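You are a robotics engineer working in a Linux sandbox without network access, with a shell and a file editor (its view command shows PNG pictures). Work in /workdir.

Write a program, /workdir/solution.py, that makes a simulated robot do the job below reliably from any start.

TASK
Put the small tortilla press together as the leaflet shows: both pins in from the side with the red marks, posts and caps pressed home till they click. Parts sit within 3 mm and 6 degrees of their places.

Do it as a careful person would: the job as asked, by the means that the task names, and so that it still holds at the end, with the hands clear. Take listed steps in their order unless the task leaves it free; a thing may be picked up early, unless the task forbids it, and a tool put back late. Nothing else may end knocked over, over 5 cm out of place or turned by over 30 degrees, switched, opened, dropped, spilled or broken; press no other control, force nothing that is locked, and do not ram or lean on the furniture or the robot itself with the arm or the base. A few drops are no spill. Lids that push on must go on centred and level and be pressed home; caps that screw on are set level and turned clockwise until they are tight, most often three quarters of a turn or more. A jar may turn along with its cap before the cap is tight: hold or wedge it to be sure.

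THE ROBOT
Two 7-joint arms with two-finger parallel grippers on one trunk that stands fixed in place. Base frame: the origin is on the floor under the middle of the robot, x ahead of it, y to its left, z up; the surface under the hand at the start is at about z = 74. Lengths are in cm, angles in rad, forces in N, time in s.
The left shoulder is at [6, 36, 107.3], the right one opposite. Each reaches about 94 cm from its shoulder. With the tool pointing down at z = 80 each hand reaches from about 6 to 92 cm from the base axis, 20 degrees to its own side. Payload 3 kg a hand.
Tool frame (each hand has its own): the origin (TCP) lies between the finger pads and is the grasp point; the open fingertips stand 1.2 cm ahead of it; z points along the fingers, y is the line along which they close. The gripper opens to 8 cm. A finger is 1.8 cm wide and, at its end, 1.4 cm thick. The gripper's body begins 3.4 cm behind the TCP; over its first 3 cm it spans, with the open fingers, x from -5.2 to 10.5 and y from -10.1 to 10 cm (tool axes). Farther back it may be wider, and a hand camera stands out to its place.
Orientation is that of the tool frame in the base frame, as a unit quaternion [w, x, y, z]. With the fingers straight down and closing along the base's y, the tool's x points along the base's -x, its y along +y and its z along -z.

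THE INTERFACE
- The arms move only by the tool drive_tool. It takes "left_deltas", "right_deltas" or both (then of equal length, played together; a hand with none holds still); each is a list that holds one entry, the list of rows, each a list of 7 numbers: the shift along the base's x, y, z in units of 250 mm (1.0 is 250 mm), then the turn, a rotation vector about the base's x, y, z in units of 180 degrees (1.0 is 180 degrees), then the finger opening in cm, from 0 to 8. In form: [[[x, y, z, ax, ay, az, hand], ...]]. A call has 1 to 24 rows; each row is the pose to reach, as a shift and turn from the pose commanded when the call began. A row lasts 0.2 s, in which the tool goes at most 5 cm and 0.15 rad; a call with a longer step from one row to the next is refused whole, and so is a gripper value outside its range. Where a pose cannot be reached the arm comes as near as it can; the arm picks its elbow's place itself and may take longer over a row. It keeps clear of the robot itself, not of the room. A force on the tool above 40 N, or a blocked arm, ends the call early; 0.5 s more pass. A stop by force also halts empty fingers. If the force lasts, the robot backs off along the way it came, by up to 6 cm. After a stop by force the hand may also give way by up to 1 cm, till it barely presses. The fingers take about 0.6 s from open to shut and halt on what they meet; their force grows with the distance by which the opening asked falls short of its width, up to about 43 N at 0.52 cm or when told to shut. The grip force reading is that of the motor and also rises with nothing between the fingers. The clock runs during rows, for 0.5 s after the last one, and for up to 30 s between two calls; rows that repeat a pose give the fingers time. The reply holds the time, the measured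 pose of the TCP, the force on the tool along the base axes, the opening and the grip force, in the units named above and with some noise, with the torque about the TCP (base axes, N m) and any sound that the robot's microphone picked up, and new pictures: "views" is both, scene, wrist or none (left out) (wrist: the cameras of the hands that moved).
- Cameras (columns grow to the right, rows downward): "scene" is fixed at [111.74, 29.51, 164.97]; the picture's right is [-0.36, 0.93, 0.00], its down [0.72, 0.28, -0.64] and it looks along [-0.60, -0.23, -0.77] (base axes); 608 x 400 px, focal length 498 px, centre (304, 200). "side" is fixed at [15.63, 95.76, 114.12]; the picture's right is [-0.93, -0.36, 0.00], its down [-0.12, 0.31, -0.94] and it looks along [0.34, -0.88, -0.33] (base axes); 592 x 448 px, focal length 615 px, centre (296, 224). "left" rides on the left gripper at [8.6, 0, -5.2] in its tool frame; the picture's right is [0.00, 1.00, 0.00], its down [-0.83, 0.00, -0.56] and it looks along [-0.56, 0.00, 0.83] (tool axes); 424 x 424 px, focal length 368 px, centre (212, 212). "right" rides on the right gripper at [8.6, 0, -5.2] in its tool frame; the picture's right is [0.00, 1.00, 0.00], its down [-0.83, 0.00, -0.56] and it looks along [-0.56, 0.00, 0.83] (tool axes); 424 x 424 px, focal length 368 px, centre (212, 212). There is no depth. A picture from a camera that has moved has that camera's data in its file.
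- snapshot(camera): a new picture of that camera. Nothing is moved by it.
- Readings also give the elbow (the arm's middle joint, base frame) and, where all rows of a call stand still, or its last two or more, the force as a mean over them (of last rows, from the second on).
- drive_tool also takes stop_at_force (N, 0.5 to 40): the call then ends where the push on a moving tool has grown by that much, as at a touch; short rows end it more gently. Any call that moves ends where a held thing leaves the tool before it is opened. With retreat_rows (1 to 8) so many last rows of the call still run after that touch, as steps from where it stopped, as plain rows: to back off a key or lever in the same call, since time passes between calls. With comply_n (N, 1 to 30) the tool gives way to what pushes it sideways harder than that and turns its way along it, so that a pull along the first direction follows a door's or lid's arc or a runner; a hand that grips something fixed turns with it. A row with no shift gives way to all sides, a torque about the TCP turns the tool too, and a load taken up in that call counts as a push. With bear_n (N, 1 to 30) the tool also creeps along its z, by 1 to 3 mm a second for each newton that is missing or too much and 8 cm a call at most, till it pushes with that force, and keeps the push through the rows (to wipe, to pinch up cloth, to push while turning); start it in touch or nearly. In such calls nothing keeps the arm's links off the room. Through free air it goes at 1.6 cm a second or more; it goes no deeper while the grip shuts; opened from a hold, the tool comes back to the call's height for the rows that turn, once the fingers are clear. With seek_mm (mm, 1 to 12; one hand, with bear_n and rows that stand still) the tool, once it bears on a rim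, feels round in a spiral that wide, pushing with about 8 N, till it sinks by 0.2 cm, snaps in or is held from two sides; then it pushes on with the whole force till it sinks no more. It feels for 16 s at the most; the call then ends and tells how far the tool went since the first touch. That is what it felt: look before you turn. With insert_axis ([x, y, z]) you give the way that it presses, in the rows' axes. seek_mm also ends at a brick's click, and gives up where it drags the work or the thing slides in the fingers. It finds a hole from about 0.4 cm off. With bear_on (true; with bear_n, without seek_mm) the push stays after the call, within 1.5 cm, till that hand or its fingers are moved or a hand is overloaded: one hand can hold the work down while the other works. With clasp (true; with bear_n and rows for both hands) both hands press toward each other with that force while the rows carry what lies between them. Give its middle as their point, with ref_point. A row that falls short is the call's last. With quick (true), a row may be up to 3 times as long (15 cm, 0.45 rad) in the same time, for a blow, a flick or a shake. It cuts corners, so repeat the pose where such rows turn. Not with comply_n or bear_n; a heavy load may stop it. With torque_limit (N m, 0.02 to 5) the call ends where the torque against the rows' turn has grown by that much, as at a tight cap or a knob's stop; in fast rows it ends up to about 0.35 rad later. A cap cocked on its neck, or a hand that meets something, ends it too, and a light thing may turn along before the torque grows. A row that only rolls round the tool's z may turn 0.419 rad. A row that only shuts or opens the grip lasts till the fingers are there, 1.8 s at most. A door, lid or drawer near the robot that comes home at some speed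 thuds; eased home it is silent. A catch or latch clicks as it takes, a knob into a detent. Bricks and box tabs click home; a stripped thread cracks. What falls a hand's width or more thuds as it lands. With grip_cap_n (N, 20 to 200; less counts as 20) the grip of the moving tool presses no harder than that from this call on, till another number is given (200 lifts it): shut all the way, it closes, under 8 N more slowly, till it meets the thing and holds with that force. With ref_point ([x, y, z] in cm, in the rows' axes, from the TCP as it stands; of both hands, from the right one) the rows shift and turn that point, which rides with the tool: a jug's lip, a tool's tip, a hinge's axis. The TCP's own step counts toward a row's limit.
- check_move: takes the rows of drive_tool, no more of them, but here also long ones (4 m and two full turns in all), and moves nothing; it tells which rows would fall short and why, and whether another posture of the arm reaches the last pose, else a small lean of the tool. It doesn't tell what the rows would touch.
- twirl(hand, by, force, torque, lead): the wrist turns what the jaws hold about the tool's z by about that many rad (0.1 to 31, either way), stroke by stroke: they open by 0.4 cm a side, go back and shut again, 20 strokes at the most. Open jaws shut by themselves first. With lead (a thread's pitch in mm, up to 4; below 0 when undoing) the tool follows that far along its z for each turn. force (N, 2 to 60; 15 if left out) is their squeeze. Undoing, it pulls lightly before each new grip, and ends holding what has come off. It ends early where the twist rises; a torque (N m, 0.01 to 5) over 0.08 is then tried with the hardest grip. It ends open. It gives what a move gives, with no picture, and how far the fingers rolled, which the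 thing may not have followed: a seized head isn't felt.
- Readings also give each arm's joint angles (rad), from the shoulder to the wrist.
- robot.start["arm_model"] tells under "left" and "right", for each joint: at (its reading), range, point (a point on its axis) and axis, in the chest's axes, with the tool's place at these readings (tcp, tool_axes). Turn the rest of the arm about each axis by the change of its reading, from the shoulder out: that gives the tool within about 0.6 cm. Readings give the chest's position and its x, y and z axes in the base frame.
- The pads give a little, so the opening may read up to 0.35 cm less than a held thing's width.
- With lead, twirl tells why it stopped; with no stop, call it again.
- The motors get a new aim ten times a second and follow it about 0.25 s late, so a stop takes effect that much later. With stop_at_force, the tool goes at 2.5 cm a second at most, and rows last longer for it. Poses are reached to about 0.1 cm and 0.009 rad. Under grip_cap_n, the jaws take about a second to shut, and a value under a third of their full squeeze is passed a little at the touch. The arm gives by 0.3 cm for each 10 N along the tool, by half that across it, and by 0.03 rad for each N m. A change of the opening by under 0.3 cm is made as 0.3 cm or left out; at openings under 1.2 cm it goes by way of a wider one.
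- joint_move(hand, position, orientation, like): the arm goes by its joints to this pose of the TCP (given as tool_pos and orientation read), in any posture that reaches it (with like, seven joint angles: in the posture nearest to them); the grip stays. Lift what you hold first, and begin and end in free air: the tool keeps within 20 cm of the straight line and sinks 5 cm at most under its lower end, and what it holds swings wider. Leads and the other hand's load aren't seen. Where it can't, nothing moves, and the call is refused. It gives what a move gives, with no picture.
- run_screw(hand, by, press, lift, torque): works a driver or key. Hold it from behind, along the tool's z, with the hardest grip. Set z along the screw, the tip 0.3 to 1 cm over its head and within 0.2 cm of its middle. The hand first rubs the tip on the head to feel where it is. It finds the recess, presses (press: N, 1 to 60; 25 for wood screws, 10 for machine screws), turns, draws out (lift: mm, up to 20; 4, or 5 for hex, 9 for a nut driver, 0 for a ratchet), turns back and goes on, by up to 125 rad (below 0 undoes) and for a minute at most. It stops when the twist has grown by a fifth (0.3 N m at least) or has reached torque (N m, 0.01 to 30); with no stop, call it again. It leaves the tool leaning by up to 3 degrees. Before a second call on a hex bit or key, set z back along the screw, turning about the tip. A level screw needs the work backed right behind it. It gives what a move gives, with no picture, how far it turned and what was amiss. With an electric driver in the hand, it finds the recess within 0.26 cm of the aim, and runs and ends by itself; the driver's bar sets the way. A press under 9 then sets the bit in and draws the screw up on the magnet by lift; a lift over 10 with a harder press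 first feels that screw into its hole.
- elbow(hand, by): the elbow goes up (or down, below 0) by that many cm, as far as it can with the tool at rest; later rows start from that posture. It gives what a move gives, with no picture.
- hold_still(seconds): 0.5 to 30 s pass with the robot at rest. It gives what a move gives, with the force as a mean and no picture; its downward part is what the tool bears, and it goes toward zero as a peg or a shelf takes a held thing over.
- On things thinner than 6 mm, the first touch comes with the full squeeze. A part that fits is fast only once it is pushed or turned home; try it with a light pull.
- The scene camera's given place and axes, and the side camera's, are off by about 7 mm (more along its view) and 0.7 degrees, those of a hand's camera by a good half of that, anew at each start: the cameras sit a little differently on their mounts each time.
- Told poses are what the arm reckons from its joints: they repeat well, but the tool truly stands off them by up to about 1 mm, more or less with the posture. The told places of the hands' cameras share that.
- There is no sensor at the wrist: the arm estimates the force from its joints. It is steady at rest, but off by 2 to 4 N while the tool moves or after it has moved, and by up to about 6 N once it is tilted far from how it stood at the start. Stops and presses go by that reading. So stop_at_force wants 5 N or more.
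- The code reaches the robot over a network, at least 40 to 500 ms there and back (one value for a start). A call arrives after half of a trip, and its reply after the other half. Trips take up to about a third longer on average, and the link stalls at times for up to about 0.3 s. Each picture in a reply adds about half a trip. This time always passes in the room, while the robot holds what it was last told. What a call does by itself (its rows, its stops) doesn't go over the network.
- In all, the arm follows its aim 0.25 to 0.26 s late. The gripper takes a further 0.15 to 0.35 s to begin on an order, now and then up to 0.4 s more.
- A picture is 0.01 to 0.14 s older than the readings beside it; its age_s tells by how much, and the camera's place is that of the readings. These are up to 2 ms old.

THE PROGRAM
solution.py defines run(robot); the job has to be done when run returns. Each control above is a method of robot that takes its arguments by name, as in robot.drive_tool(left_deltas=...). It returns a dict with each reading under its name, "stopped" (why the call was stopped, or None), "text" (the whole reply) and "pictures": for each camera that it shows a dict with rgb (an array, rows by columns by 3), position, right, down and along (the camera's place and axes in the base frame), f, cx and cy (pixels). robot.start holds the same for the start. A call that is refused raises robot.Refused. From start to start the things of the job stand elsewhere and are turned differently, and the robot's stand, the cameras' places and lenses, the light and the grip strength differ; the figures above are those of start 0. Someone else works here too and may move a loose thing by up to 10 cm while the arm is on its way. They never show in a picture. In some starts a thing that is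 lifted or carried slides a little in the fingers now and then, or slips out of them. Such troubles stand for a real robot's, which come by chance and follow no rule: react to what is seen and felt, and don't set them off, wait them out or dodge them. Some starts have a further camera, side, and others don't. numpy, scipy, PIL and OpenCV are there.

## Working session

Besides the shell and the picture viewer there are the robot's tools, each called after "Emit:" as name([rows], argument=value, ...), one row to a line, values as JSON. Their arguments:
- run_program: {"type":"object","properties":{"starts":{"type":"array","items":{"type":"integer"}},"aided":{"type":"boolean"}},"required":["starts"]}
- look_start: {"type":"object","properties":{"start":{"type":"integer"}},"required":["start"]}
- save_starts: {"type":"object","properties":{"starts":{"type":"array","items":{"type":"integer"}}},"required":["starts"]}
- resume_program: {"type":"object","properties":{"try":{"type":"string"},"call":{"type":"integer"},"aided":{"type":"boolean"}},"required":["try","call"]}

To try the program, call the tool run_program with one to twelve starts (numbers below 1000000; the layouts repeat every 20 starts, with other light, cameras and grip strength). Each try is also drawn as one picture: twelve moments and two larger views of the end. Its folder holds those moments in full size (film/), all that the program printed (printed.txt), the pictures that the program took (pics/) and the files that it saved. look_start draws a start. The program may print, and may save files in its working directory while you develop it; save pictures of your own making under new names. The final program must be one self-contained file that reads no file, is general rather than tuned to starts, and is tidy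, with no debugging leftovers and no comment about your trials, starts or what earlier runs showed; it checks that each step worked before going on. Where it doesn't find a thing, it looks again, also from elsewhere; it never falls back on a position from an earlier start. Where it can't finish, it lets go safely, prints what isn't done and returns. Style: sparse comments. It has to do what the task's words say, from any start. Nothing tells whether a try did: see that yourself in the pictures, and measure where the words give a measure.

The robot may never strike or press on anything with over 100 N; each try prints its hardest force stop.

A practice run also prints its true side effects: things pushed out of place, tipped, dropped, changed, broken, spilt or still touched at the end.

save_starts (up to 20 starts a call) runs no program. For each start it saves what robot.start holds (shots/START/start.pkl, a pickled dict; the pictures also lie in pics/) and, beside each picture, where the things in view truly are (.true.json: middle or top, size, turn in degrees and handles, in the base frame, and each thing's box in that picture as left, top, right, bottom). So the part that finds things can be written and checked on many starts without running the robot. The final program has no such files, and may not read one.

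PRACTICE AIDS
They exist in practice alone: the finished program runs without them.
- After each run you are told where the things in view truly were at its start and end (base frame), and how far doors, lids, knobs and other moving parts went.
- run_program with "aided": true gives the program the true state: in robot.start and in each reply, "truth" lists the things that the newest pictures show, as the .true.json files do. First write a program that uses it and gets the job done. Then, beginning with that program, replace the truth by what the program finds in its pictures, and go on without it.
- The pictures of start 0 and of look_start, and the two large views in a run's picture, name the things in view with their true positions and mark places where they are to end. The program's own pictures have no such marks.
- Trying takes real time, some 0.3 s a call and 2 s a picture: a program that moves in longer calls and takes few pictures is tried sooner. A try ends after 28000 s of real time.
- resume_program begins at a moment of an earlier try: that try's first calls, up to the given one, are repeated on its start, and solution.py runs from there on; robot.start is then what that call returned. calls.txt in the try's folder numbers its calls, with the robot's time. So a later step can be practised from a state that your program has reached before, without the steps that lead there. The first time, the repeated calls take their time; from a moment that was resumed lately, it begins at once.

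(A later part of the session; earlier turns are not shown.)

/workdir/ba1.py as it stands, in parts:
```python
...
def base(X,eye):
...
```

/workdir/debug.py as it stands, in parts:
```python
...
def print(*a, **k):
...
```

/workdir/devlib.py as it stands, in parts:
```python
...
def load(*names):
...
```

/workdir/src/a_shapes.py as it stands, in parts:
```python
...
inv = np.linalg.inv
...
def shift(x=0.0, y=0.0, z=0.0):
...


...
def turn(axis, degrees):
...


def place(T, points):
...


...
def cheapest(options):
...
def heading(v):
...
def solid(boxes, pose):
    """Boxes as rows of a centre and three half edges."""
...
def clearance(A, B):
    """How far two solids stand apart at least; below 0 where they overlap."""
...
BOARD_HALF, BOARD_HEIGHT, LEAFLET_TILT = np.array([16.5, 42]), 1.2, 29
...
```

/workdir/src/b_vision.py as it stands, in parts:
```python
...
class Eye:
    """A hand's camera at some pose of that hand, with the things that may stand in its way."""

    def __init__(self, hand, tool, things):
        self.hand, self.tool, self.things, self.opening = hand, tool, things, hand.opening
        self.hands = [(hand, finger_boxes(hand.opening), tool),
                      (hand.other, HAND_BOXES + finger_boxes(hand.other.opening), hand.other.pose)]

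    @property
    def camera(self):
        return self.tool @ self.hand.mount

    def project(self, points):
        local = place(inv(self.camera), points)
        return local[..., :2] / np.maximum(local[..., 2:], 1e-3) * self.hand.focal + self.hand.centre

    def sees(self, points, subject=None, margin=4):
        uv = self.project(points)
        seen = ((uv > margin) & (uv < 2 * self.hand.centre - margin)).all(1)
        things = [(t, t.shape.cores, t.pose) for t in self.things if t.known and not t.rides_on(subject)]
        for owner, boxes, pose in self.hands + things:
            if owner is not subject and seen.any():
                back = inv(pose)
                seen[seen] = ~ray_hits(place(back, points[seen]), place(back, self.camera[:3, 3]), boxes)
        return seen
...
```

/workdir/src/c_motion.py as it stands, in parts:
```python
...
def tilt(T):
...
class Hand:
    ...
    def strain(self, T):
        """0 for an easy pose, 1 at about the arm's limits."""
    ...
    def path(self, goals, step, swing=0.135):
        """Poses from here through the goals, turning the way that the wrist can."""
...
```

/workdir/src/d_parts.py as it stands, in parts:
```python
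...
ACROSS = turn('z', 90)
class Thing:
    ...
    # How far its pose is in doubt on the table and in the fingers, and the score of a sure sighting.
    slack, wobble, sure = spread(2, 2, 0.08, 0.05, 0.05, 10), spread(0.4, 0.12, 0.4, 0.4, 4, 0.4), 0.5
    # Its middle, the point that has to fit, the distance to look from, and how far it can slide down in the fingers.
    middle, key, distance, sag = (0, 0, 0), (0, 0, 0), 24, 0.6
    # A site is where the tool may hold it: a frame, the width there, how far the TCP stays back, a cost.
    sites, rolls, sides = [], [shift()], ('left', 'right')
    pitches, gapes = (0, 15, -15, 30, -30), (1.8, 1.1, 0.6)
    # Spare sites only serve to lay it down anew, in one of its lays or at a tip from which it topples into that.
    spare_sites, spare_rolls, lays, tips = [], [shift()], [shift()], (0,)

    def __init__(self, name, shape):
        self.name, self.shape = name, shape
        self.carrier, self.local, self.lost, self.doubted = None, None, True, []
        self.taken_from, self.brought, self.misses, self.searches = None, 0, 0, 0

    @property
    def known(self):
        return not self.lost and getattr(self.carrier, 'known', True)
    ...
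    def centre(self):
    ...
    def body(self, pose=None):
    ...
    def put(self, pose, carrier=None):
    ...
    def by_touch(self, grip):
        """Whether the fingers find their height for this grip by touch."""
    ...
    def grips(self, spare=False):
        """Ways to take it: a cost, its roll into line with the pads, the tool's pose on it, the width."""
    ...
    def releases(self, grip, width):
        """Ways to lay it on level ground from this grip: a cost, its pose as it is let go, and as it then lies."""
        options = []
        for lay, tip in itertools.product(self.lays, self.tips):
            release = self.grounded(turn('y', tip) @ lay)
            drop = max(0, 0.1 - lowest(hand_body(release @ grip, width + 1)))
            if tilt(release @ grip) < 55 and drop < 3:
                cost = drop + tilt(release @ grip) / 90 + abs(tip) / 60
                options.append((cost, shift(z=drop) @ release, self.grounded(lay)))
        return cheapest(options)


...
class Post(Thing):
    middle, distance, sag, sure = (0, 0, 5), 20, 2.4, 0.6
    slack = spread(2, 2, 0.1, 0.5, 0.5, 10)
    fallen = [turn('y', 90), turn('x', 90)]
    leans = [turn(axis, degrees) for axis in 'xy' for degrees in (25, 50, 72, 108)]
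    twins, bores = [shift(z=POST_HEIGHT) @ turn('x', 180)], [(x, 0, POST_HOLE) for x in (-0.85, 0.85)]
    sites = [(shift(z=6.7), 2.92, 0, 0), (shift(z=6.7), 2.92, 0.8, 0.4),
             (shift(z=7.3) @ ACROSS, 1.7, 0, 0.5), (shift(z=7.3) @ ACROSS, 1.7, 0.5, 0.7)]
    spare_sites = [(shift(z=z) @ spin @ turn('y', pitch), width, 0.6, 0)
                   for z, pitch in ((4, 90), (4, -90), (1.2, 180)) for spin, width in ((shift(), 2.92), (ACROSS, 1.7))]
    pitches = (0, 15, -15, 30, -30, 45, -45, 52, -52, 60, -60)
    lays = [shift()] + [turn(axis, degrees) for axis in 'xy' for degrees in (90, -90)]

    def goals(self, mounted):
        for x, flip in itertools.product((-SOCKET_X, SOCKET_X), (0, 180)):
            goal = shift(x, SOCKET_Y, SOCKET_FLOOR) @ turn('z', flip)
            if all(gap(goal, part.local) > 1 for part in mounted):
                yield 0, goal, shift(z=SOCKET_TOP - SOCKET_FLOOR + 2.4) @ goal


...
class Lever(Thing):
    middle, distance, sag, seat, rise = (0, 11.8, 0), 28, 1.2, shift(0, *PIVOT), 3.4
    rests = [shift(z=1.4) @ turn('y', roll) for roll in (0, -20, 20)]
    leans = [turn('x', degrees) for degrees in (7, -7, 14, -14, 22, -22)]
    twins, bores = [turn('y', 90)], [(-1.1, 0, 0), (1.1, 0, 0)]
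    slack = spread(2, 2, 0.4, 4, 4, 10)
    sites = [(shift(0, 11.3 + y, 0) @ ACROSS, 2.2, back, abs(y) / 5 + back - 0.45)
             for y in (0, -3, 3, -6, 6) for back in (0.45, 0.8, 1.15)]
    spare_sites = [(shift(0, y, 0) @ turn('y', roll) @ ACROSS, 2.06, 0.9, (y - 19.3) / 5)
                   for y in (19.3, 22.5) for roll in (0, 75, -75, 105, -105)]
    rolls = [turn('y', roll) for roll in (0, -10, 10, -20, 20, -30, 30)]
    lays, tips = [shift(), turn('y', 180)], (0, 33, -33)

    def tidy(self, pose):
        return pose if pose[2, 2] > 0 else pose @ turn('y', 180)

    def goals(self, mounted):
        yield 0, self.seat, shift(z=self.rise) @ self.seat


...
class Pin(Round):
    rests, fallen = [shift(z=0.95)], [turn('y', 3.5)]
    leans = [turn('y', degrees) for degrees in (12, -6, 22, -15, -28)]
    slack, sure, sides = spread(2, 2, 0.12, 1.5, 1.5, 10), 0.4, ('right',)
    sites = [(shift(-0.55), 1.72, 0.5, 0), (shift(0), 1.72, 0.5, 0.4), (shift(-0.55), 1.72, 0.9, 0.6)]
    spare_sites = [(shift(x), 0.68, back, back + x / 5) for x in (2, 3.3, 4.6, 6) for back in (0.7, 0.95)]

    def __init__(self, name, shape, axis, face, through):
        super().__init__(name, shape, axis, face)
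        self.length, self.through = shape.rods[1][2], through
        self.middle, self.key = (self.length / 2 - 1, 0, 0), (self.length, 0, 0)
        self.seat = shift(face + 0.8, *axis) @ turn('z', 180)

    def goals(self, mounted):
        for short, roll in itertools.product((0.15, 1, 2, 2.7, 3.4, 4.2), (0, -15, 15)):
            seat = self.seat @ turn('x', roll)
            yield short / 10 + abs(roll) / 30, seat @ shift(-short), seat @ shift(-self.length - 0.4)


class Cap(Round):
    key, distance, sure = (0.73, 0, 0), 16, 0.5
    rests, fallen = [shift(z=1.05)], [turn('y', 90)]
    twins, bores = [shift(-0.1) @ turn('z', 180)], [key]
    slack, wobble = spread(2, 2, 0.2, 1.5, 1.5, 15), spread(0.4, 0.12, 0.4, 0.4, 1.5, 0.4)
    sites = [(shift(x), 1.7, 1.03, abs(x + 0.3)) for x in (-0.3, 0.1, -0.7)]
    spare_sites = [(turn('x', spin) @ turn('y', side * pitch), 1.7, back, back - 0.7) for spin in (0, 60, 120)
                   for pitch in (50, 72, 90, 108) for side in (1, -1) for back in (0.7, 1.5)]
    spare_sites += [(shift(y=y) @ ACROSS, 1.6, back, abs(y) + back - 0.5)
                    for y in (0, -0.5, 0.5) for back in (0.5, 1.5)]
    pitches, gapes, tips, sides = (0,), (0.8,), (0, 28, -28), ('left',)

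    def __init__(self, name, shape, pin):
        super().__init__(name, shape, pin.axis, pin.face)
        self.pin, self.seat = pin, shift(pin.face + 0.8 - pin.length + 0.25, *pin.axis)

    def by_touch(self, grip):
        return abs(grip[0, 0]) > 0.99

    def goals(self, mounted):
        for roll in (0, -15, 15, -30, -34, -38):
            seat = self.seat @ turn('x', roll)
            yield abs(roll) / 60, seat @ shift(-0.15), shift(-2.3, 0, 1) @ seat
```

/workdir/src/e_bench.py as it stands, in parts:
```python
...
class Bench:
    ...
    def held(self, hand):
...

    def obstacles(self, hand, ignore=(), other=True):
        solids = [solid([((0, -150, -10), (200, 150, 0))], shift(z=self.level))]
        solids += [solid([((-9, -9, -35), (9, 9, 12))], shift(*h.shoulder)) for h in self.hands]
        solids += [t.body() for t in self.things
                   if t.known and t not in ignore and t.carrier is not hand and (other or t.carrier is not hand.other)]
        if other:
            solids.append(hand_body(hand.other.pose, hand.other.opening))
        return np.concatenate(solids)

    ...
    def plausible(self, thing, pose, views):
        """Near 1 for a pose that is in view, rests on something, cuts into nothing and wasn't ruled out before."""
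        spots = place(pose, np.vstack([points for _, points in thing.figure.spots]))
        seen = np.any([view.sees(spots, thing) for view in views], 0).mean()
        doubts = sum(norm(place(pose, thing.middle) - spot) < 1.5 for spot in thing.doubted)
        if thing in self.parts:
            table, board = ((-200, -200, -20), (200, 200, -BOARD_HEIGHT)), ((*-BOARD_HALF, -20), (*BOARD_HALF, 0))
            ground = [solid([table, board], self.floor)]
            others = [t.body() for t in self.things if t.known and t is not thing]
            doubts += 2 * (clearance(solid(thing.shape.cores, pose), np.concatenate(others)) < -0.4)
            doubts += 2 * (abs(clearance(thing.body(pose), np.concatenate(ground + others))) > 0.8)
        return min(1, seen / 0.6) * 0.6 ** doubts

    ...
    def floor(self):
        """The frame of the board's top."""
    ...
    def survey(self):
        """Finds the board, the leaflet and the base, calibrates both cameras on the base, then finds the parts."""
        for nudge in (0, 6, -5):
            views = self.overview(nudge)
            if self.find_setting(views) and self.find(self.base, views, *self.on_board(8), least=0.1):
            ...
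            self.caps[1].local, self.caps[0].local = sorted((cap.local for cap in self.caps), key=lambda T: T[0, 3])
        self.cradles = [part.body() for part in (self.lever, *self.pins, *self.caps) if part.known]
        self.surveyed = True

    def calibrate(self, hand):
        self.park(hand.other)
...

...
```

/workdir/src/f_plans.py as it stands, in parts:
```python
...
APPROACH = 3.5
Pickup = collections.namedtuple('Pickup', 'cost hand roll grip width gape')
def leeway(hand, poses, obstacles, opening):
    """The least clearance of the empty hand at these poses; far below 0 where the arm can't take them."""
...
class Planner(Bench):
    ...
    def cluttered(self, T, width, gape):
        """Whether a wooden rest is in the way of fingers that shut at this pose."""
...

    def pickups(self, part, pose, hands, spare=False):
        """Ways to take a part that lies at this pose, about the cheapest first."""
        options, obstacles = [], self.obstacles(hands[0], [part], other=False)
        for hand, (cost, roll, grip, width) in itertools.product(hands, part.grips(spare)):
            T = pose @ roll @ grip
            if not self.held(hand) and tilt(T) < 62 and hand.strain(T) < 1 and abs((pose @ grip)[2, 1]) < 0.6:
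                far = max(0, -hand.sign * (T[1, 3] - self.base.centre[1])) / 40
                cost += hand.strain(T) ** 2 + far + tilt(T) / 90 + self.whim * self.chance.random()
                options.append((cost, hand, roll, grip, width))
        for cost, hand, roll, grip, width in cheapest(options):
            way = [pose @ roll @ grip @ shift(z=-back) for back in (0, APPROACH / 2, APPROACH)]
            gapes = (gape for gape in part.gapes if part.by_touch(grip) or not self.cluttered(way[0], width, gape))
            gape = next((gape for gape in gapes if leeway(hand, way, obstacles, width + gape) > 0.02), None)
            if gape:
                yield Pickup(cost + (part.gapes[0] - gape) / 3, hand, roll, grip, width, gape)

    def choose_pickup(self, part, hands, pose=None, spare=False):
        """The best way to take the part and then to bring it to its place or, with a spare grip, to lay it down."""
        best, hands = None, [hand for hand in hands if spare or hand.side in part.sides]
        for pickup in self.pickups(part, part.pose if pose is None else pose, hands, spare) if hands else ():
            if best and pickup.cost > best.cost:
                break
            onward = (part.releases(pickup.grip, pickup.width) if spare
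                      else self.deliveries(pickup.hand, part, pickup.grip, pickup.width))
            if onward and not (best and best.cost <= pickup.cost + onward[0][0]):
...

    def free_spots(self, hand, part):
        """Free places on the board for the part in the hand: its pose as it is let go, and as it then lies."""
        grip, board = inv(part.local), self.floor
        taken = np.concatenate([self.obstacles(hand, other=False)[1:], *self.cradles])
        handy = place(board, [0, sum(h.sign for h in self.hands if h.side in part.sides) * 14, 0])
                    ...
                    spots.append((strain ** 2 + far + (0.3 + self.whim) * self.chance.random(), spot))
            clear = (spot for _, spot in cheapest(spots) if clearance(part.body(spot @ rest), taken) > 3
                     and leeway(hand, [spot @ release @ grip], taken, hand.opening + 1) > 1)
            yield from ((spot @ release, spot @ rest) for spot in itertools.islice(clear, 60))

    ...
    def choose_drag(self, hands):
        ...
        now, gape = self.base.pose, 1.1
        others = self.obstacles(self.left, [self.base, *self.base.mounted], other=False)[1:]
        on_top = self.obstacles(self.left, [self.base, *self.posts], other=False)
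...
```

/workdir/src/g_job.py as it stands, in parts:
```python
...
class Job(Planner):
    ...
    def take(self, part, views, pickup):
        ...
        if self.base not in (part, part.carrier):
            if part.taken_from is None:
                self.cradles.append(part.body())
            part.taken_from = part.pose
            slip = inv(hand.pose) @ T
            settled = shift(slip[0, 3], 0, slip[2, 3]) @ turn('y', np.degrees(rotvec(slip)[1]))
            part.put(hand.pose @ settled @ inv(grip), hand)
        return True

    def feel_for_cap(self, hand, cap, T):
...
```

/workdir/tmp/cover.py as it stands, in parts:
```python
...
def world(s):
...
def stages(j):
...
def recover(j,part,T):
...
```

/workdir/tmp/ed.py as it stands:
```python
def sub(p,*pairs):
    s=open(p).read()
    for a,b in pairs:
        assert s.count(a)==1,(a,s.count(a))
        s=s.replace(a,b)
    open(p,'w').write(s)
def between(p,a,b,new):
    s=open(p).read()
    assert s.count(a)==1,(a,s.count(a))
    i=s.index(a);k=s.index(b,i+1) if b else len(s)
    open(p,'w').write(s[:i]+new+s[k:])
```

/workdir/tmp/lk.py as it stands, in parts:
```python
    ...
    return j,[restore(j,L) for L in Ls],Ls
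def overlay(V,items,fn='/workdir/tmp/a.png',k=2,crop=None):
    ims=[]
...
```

```bash
cd /workdir && cat > tmp/badplot.py <<'E'
from cover import *
bad=sum((pickle.load(open(f'/workdir/tmp/bad_{k}.pkl','rb')) for k in sys.argv[1].split('+')),[])
tab=int(sys.argv[2]);bad=[b for b in bad if b[3]==tab and b[4]!='no spot'][:40]
ims=[]
for s in sorted({b[0] for b in bad}):
    j=world(s)
    for part,a,b in stages(j):
        for _,name,n,table,r,T in [x for x in bad if x[0]==s and x[1]==part.name]:
            im=np.full((200,400,3),255,np.uint8);c=j.floor[:3,3]
            def draw(S,col):
                for bx in S:
                    pts=np.array([bx[0]+np.array(sg)@bx[1:] for sg in itertools.product((-1,1),repeat=3)])
                    uv=np.c_[200-(pts[:,1]-c[1])*4,105-(pts[:,0]-c[0])*4].astype(np.int32)
                    cv2.polylines(im,[cv2.convexHull(uv)],True,col,1)
            draw(solid([((*-BOARD_HALF,-1),(*BOARD_HALF,0))],j.floor),(160,160,160))
            for t in j.things:
                if t is not part: draw(t.body(),(0,0,0))
            draw(part.body(T),(0,0,255));cv2.putText(im,f'{s} {name} {n} {r} x{c[0]:.0f}',(3,195),0,.45,(255,0,0),1);ims.append(im)
while len(ims)%4: ims.append(ims[0]*0)
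cv2.imwrite('/workdir/tmp/a.png',np.vstack([np.hstack(ims[k:k+4]) for k in range(0,len(ims),4)]))
E
cd tmp && time python3 badplot.py Lever,Lid+Post,Pin,Cap 0
```

```text
real	0m25.588s
user	0m25.147s
sys	0m0.157s
```

View /workdir/tmp/a.png

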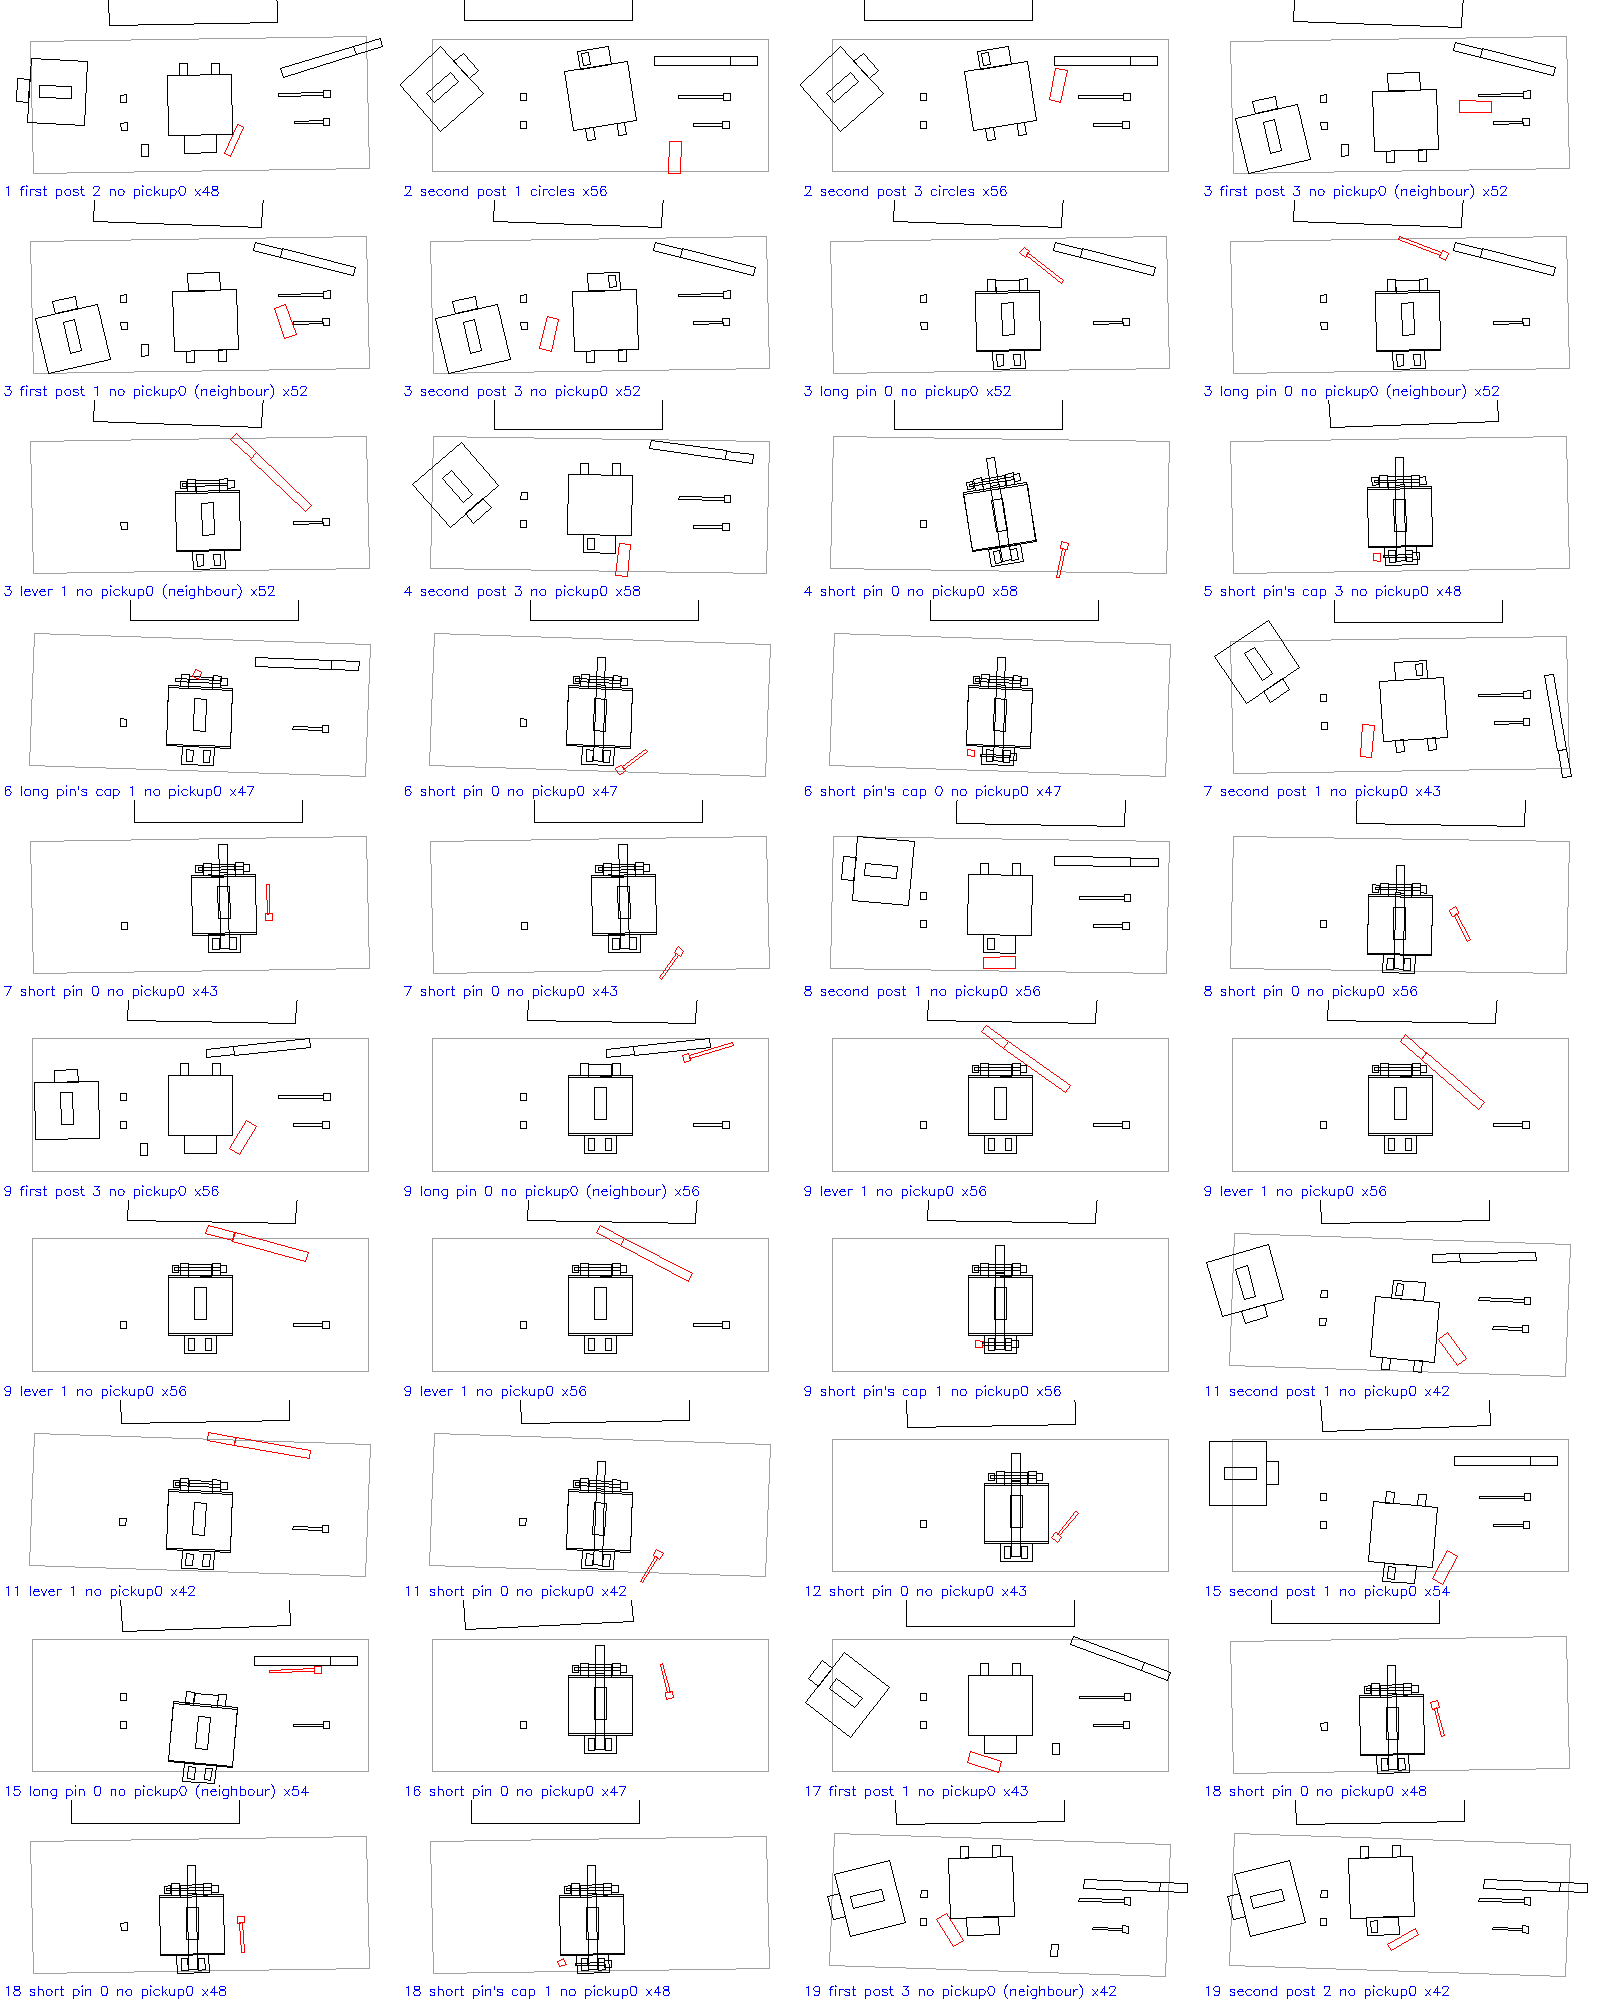

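```bash
cd /workdir && cp -r src old/src_054 && cat > tmp/p55.py <<'E'
import sys; sys.path.insert(0,'/workdir/tmp')
from ed import *
d,e,f,g=(f'/workdir/src/{n}.py' for n in ('d_parts','e_bench','f_plans','g_job'))
sub(e,('''    def obstacles(self, hand, ignore=(), other=True):
        solids = [solid([((0, -150, -10), (200, 150, 0))], shift(z=self.level))]
''','''    @property
    def ground(self):
        """The table and the board on it."""
        table, board = ((-200, -200, -20), (200, 200, -BOARD_HEIGHT)), ((*-BOARD_HALF, -20), (*BOARD_HALF, 0))
        return solid([table, board], self.floor) if self.board.known else solid([table], shift(z=self.level + 1.2))

    def obstacles(self, hand, ignore=(), other=True, ground=True):
        solids = [self.ground] if ground else []
'''),
('''            table, board = ((-200, -200, -20), (200, 200, -BOARD_HEIGHT)), ((*-BOARD_HALF, -20), (*BOARD_HALF, 0))
            ground = [solid([table, board], self.floor)]
''',''),
('np.concatenate(ground + others)','np.concatenate([self.ground, *others])'),
('''        self.cradles = [part.body() for part in (self.lever, *self.pins, *self.caps) if part.known]
''','''        self.note_cradles()
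'''),
('''    def calibrate(self, hand):''','''    def note_cradles(self):
        self.cradles = [part.body() for part in (*self.pins, *self.caps) if part.known]

    def calibrate(self, hand):'''))
sub(f,('taken = np.concatenate([self.obstacles(hand, other=False)[1:], *self.cradles])','taken = np.concatenate([self.obstacles(hand, other=False, ground=False), *self.cradles])'),
('[self.base, *self.base.mounted], other=False)[1:]','[self.base, *self.base.mounted], other=False, ground=False)'),
('''            clear = (spot for _, spot in cheapest(spots) if clearance(part.body(spot @ rest), taken) > 3
                     and leeway(hand, [spot @ release @ grip], taken, hand.opening + 1) > 1)
''','''            clear = (spot for least, most in ((3, 99), (1, 3)) for _, spot in cheapest(spots)
                     if least < clearance(part.body(spot @ rest), taken) <= most
                     and leeway(hand, [spot @ release @ grip], taken, hand.opening + 1) > 1)
'''))
between(f,'    def pickups(self','    def choose_pickup','''    def pickups(self, part, pose, hands, spare=False):
        """Ways to take a part that lies at this pose, about the cheapest first."""
        options, obstacles = [], self.obstacles(hands[0], [part], other=False)
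        for (cost, roll, grip, width), skew in itertools.product(part.grips(spare), part.skews if spare else (0,)):
            pivot = shift(*(pose @ grip)[:3, 3])
            roll = inv(pose) @ pivot @ turn('z', skew) @ inv(pivot) @ pose @ roll
            T, cost = pose @ roll @ grip, cost + abs(skew) / 20
            for hand in hands if tilt(T) < 62 and abs((pose @ grip)[2, 1]) < 0.6 else ():
                if not self.held(hand) and hand.strain(T) < 1:
                    far = max(0, -hand.sign * (T[1, 3] - self.base.centre[1])) / 40
                    effort = hand.strain(T) ** 2 + far + tilt(T) / 90 + self.whim * self.chance.random()
                    options.append((cost + effort, hand, roll, grip, width, np.radians(abs(skew))))
        for cost, hand, roll, grip, width, skew in cheapest(options):
            if skew and clearance(part.body(pose @ roll), obstacles) < -0.3:
                continue
            way = [pose @ roll @ grip @ shift(z=-back) for back in (0, APPROACH / 2, APPROACH)]
            wider = width / np.cos(skew) - width + 2.2 * np.tan(skew)
            gapes = (gape + wider for gape in part.gapes
                     if part.by_touch(grip) or not self.cluttered(way[0], width, gape + wider))
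            gape = next((gape for gape in gapes if leeway(hand, way, obstacles, width + gape) > 0.02), None)
            if gape and width + gape <= 8:
                yield Pickup(cost + (part.gapes[0] + wider - gape) / 3, hand, roll, grip, width, gape)

''')
sub(g,('''            if part.taken_from is None:
                self.cradles.append(part.body())
            part.taken_from = part.pose
''',''),
('''            part.put(hand.pose @ settled @ inv(grip), hand)
''','''            part.put(hand.pose @ settled @ inv(grip), hand)
            part.taken_from = part.pose
'''))
sub(d,('''    spare_sites, spare_rolls, lays, tips = [], [shift()], [shift()], (0,)
''','''    spare_sites, spare_rolls, lays, poor_lays, tips = [], [shift()], [shift()], [], (0,)
    # Where room is short, the fingers may come askew and turn it into line as they shut.
    skews = (0, 25, -25, 45, -45)
'''),
('''        options = []
        for lay, tip in itertools.product(self.lays, self.tips):
''','''        options, ways = [], [(abs(tip) / 60, lay, tip) for lay in self.lays for tip in self.tips]
        for cost, lay, tip in ways + [(6, lay, 0) for lay in self.poor_lays]:
'''),
('cost = drop + tilt(release @ grip) / 90 + abs(tip) / 60','cost += drop + tilt(release @ grip) / 90'),
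('''                   for y in (19.3, 22.5) for roll in (0, 75, -75, 105, -105)]
''','''                   for y in (19.3, 22.5) for roll in (0, 75, -75, 105, -105)]
    spare_sites += [(shift(0, y, 0) @ turn('y', roll) @ ACROSS, 2.2, 0.6, abs(y - 11.3) / 5)
                    for y in (1, 5, 11.3, 16) for roll in (90, -90)]
'''),
('''    lays, tips = [shift(), turn('y', 180)], (0, 33, -33)
''','''    lays, poor_lays, tips = [shift(), turn('y', 180)], [turn('y', 90), turn('y', -90)], (0, 33, -33)
'''),
('''for x in (2, 3.3, 4.6, 6) for back in (0.7, 0.95)]
''','''for x in (2, 3.3, 4.6, 6) for back in (0.7, 0.95)]
    spare_sites += [(ACROSS, 1.62, 1.6, 1.5)]
'''),
("pitches, gapes, tips, sides = (0,), (0.8,), (0, 28, -28), ('left',)","pitches, gapes, tips, skews, sides = (0,), (0.8,), (0, 28, -28), (0, 20, -20), ('left',)"))
E
python3 tmp/p55.py && cd tmp && (time python3 cover.py Lever,Pin 4) 2>&1 & sleep 2; cd /workdir/tmp; (time python3 cover.py Post,Cap 4) 2>&1; wait
```

```text
('Cap', 0, 0) {'ok0': 33, 'ok1': 5}
('Cap', 0, 1) {'ok0': 6, 'no pickup0': 4, 'ok1': 10}
('Cap', 1, 0) {'ok0': 30, 'no pickup0': 1, 'ok1': 7}
('Cap', 1, 1) {'no pickup0': 5, 'ok0': 5, 'ok1': 10}
('Cap', 2, 0) {'ok1': 36}
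('Cap', 2, 1) {'ok1': 13, 'no pickup0': 2}
('Cap', 3, 0) {'ok1': 39, 'ok2': 1}
('Cap', 3, 1) {'ok1': 14, 'ok2': 2, 'no pickup0': 1}
('Post', 0, 0) {'ok0': 41}
('Post', 0, 1) {'ok0': 24}
('Post', 1, 0) {'ok1': 22, 'ok0': 7, 'no pickup0': 3}
('Post', 1, 1) {'no pickup0': 2, 'ok1': 6}
('Post', 2, 0) {'ok1': 9, 'ok0': 19, 'no pickup0': 2}
('Post', 2, 1) {'no pickup0': 2, 'ok1': 5, 'ok0': 1}
('Post', 3, 0) {'ok1': 10, 'no pickup0 (neighbour)': 2, 'no pickup0': 1, 'ok0': 2}
('Post', 3, 1) {'no pickup0': 2, 'ok1': 1}
('Post', 4, 0) {'ok0': 21, 'ok1': 13}
('Post', 4, 1) {'ok1': 6, 'ok0': 1, 'no pickup0': 5}

real	5m19.417s
user	5m18.230s
sys	0m0.087s
('Lever', 0, 0) {'ok0': 34}
('Lever', 0, 1) {'ok0': 4}
('Lever', 1, 0) {'ok1': 37, 'circles': 3, 'ok2': 1, 'no pickup0': 1}
('Lever', 1, 1) {'no pickup0': 1}
('Pin', 0, 0) {'ok1': 43, 'ok0': 109}
('Pin', 0, 1) {'ok0': 24, 'no pickup0': 2, 'ok1': 36}

real	7m32.604s
user	7m30.136s
sys	0m0.101s
```

```bash
cd /workdir && diff -r old/src_054 src | grep -c '^[<>]'; cmp solution.py old/final_053.py; ls tmp/bad_*; cd tmp && sed -i 's/tab=int(sys.argv\[2\]);bad=\[b for b in bad if b\[3\]==tab and b\[4\]!=.no spot.\]\[:40\]/bad=bad[:40]/' badplot.py && time python3 badplot.py Lever,Pin+Post,Cap
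```

```text
74
solution.py old/final_053.py differ: byte 30512, line 652
tmp/bad_Lever,Lid.pkl
tmp/bad_Lever,Pin.pkl
tmp/bad_Post,Cap.pkl
tmp/bad_Post,Pin,Cap.pkl
real	0m23.346s
user	0m23.387s
sys	0m0.060s
```

View /workdir/tmp/a.png

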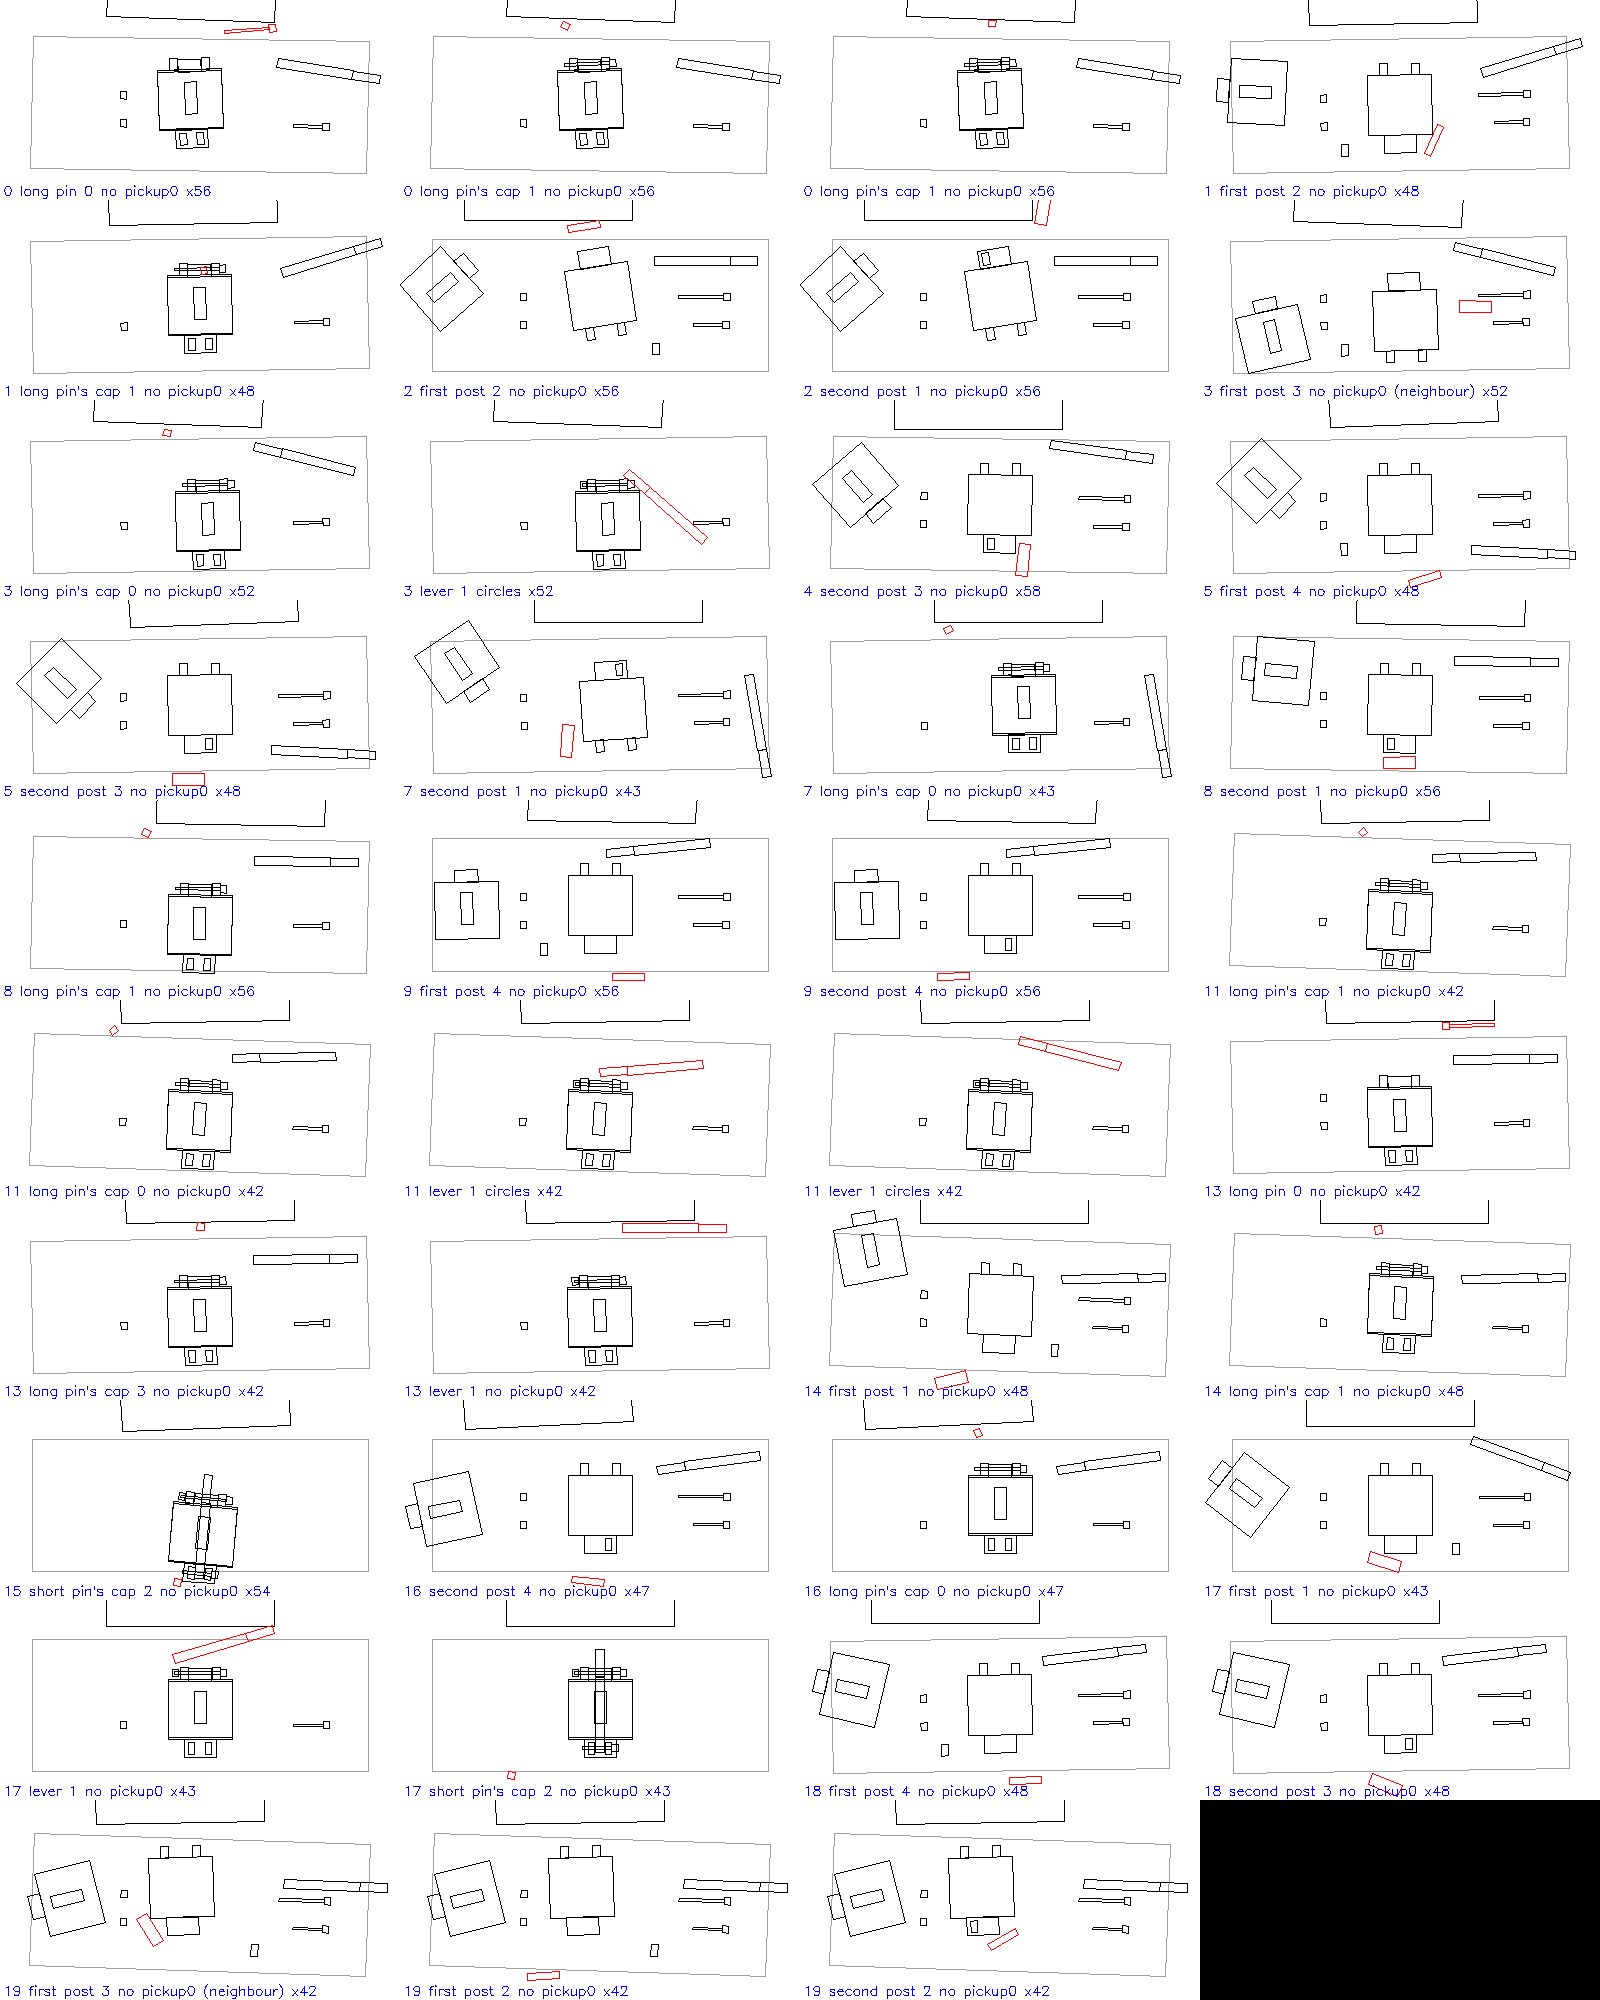

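```bash
cd /workdir && cat > tmp/rebad.py <<'E'
from cover import *
bad=sum((pickle.load(open(f'/workdir/tmp/bad_{k}.pkl','rb')) for k in sys.argv[1].split('+')),[])
bad=[b for b in bad if sys.argv[2] in b[1]]
if len(sys.argv)>3:
    cs=Job.choose_spot
    def spy(j,h,part):
        g=inv(part.local);n=len(list(j.free_spots(h,part)));r=cs(j,h,part)
        print('     ',h.side,'grip',g[:3,3].round(1),'z',g[:3,2].round(2),'x',g[:3,0].round(2),'spots',n,'->',place(inv(j.floor)@r[1],part.middle).round(0),round(heading(r[1][:3,1])),'up',r[1][2,:3].round(1),[round(x[0],1) for x in part.releases(g,h.opening)])
        return r
    Job.choose_spot=spy
for s in sorted({b[0] for b in bad}):
    j=world(s)
    for part,a,b in stages(j):
        for _,name,n,table,r,T in [x for x in bad if x[0]==s and x[1]==part.name]:
            print(s,name,n,table,r,'=>',recover(j,part,T))
E
python3 - <<'E'
import sys; sys.path.insert(0,'/workdir/tmp')
from ed import *
sub('/workdir/src/d_parts.py',('''    spare_sites = [(shift(z=z) @ spin @ turn('y', pitch), width, 0.6, 0)
                   for z, pitch in ((4, 90), (4, -90), (1.2, 180)) for spin, width in ((shift(), 2.92), (ACROSS, 1.7))]
''','''    spare_sites = [(shift(z=z) @ spin @ turn('y', pitch), width, back, abs(z - 4) / 6 + back - 0.6)
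                   for z, pitch in (*itertools.product((4, 0.5, 7.55), (90, -90)), (1.2, 180))
                   for spin, width in ((shift(), 2.92), (ACROSS, 1.7)) for back in (0.6, 1.62)]
'''))
E
cd tmp; (python3 rebad.py Lever,Pin lever v > l.txt 2>&1 &) ; time python3 rebad.py Post,Cap post; cat l.txt
```

```text
1 first post 2 0 no pickup0 => ok1
2 first post 2 1 no pickup0 => no pickup0
2 second post 1 1 no pickup0 => ok1
3 first post 3 0 no pickup0 (neighbour) => ok1
4 second post 3 0 no pickup0 => ok1
5 first post 4 1 no pickup0 => ok1
5 second post 3 1 no pickup0 => ok1
7 second post 1 0 no pickup0 => ok1
8 second post 1 0 no pickup0 => no pickup0
9 first post 4 1 no pickup0 => ok1
9 second post 4 1 no pickup0 => ok1
14 first post 1 1 no pickup0 => ok1
16 second post 4 1 no pickup0 => ok1
17 first post 1 0 no pickup0 => ok1
18 first post 4 1 no pickup0 => ok1
18 second post 3 1 no pickup0 => ok1
19 first post 3 0 no pickup0 (neighbour) => ok1
19 first post 2 1 no pickup0 => ok1
19 second post 2 0 no pickup0 => ok1
real	0m37.317s
user	0m37.131s
sys	0m0.076s
```

```bash
cd /workdir/tmp; sleep 45; cat l.txt
```

```text
      right grip [-0.6  5.  -0. ] z [ 1.  0. -0.] x [ 0. -1. -0.] spots 6 -> [ 12. -20.   1.] 91 up [-1.  0.  0.] [np.float64(6.0)]
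      right grip [-0.6 11.3 -0. ] z [ 1.  0. -0.] x [ 0. -1. -0.] spots 4 -> [ 12. -20.   1.] 91 up [-1.  0.  0.] [np.float64(6.0)]
      right grip [-0.6 11.3 -0. ] z [ 1.  0. -0.] x [ 0. -1. -0.] spots 4 -> [ 12. -20.   1.] 91 up [-1.  0.  0.] [np.float64(6.0)]
      right grip [-0.6 11.3 -0. ] z [ 1.  0. -0.] x [ 0. -1. -0.] spots 4 -> [ 12. -20.   1.] 91 up [-1.  0.  0.] [np.float64(6.0)]
3 lever 1 0 circles => circles
      right grip [-0.6 11.3  0. ] z [ 1.  0. -0.] x [ 0. -1. -0.] spots 15 -> [ 12. -16.   1.] 88 up [-1.  0.  0.] [np.float64(6.0)]
      right grip [-0.6 11.3  0. ] z [ 1.  0. -0.] x [ 0. -1. -0.] spots 15 -> [ 12. -12.   1.] 88 up [-1.  0.  0.] [np.float64(6.0)]
      right grip [-0.6 11.3 -0. ] z [ 1.  0. -0.] x [ 0. -1. -0.] spots 15 -> [ 12. -12.   1.] 88 up [-1.  0.  0.] [np.float64(6.0)]
      right grip [-0.6 11.3 -0. ] z [ 1.  0. -0.] x [ 0. -1. -0.] spots 15 -> [ 12. -12.   1.] 88 up [-1.  0.  0.] [np.float64(6.0)]
11 lever 1 0 circles => circles
      right grip [-0.6 11.3 -0. ] z [ 1.  0. -0.] x [ 0. -1. -0.] spots 15 -> [ 12. -16.   1.] 88 up [-1.  0.  0.] [np.float64(6.0)]
      right grip [-0.6 11.3  0. ] z [ 1.  0. -0.] x [ 0. -1. -0.] spots 15 -> [ 12. -12.   1.] 88 up [-1.  0.  0.] [np.float64(6.0)]
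      right grip [-0.6 11.3 -0. ] z [ 1.  0. -0.] x [ 0. -1. -0.] spots 15 -> [ 12. -16.   1.] 88 up [-1.  0.  0.] [np.float64(6.0)]
      right grip [-0.6 11.3  0. ] z [ 1.  0. -0.] x [ 0. -1. -0.] spots 15 -> [ 12. -16.   1.] 88 up [-1.  0.  0.] [np.float64(6.0)]
11 lever 1 0 circles => circles
13 lever 1 1 no pickup0 => no pickup0
17 lever 1 0 no pickup0 => no pickup0
```

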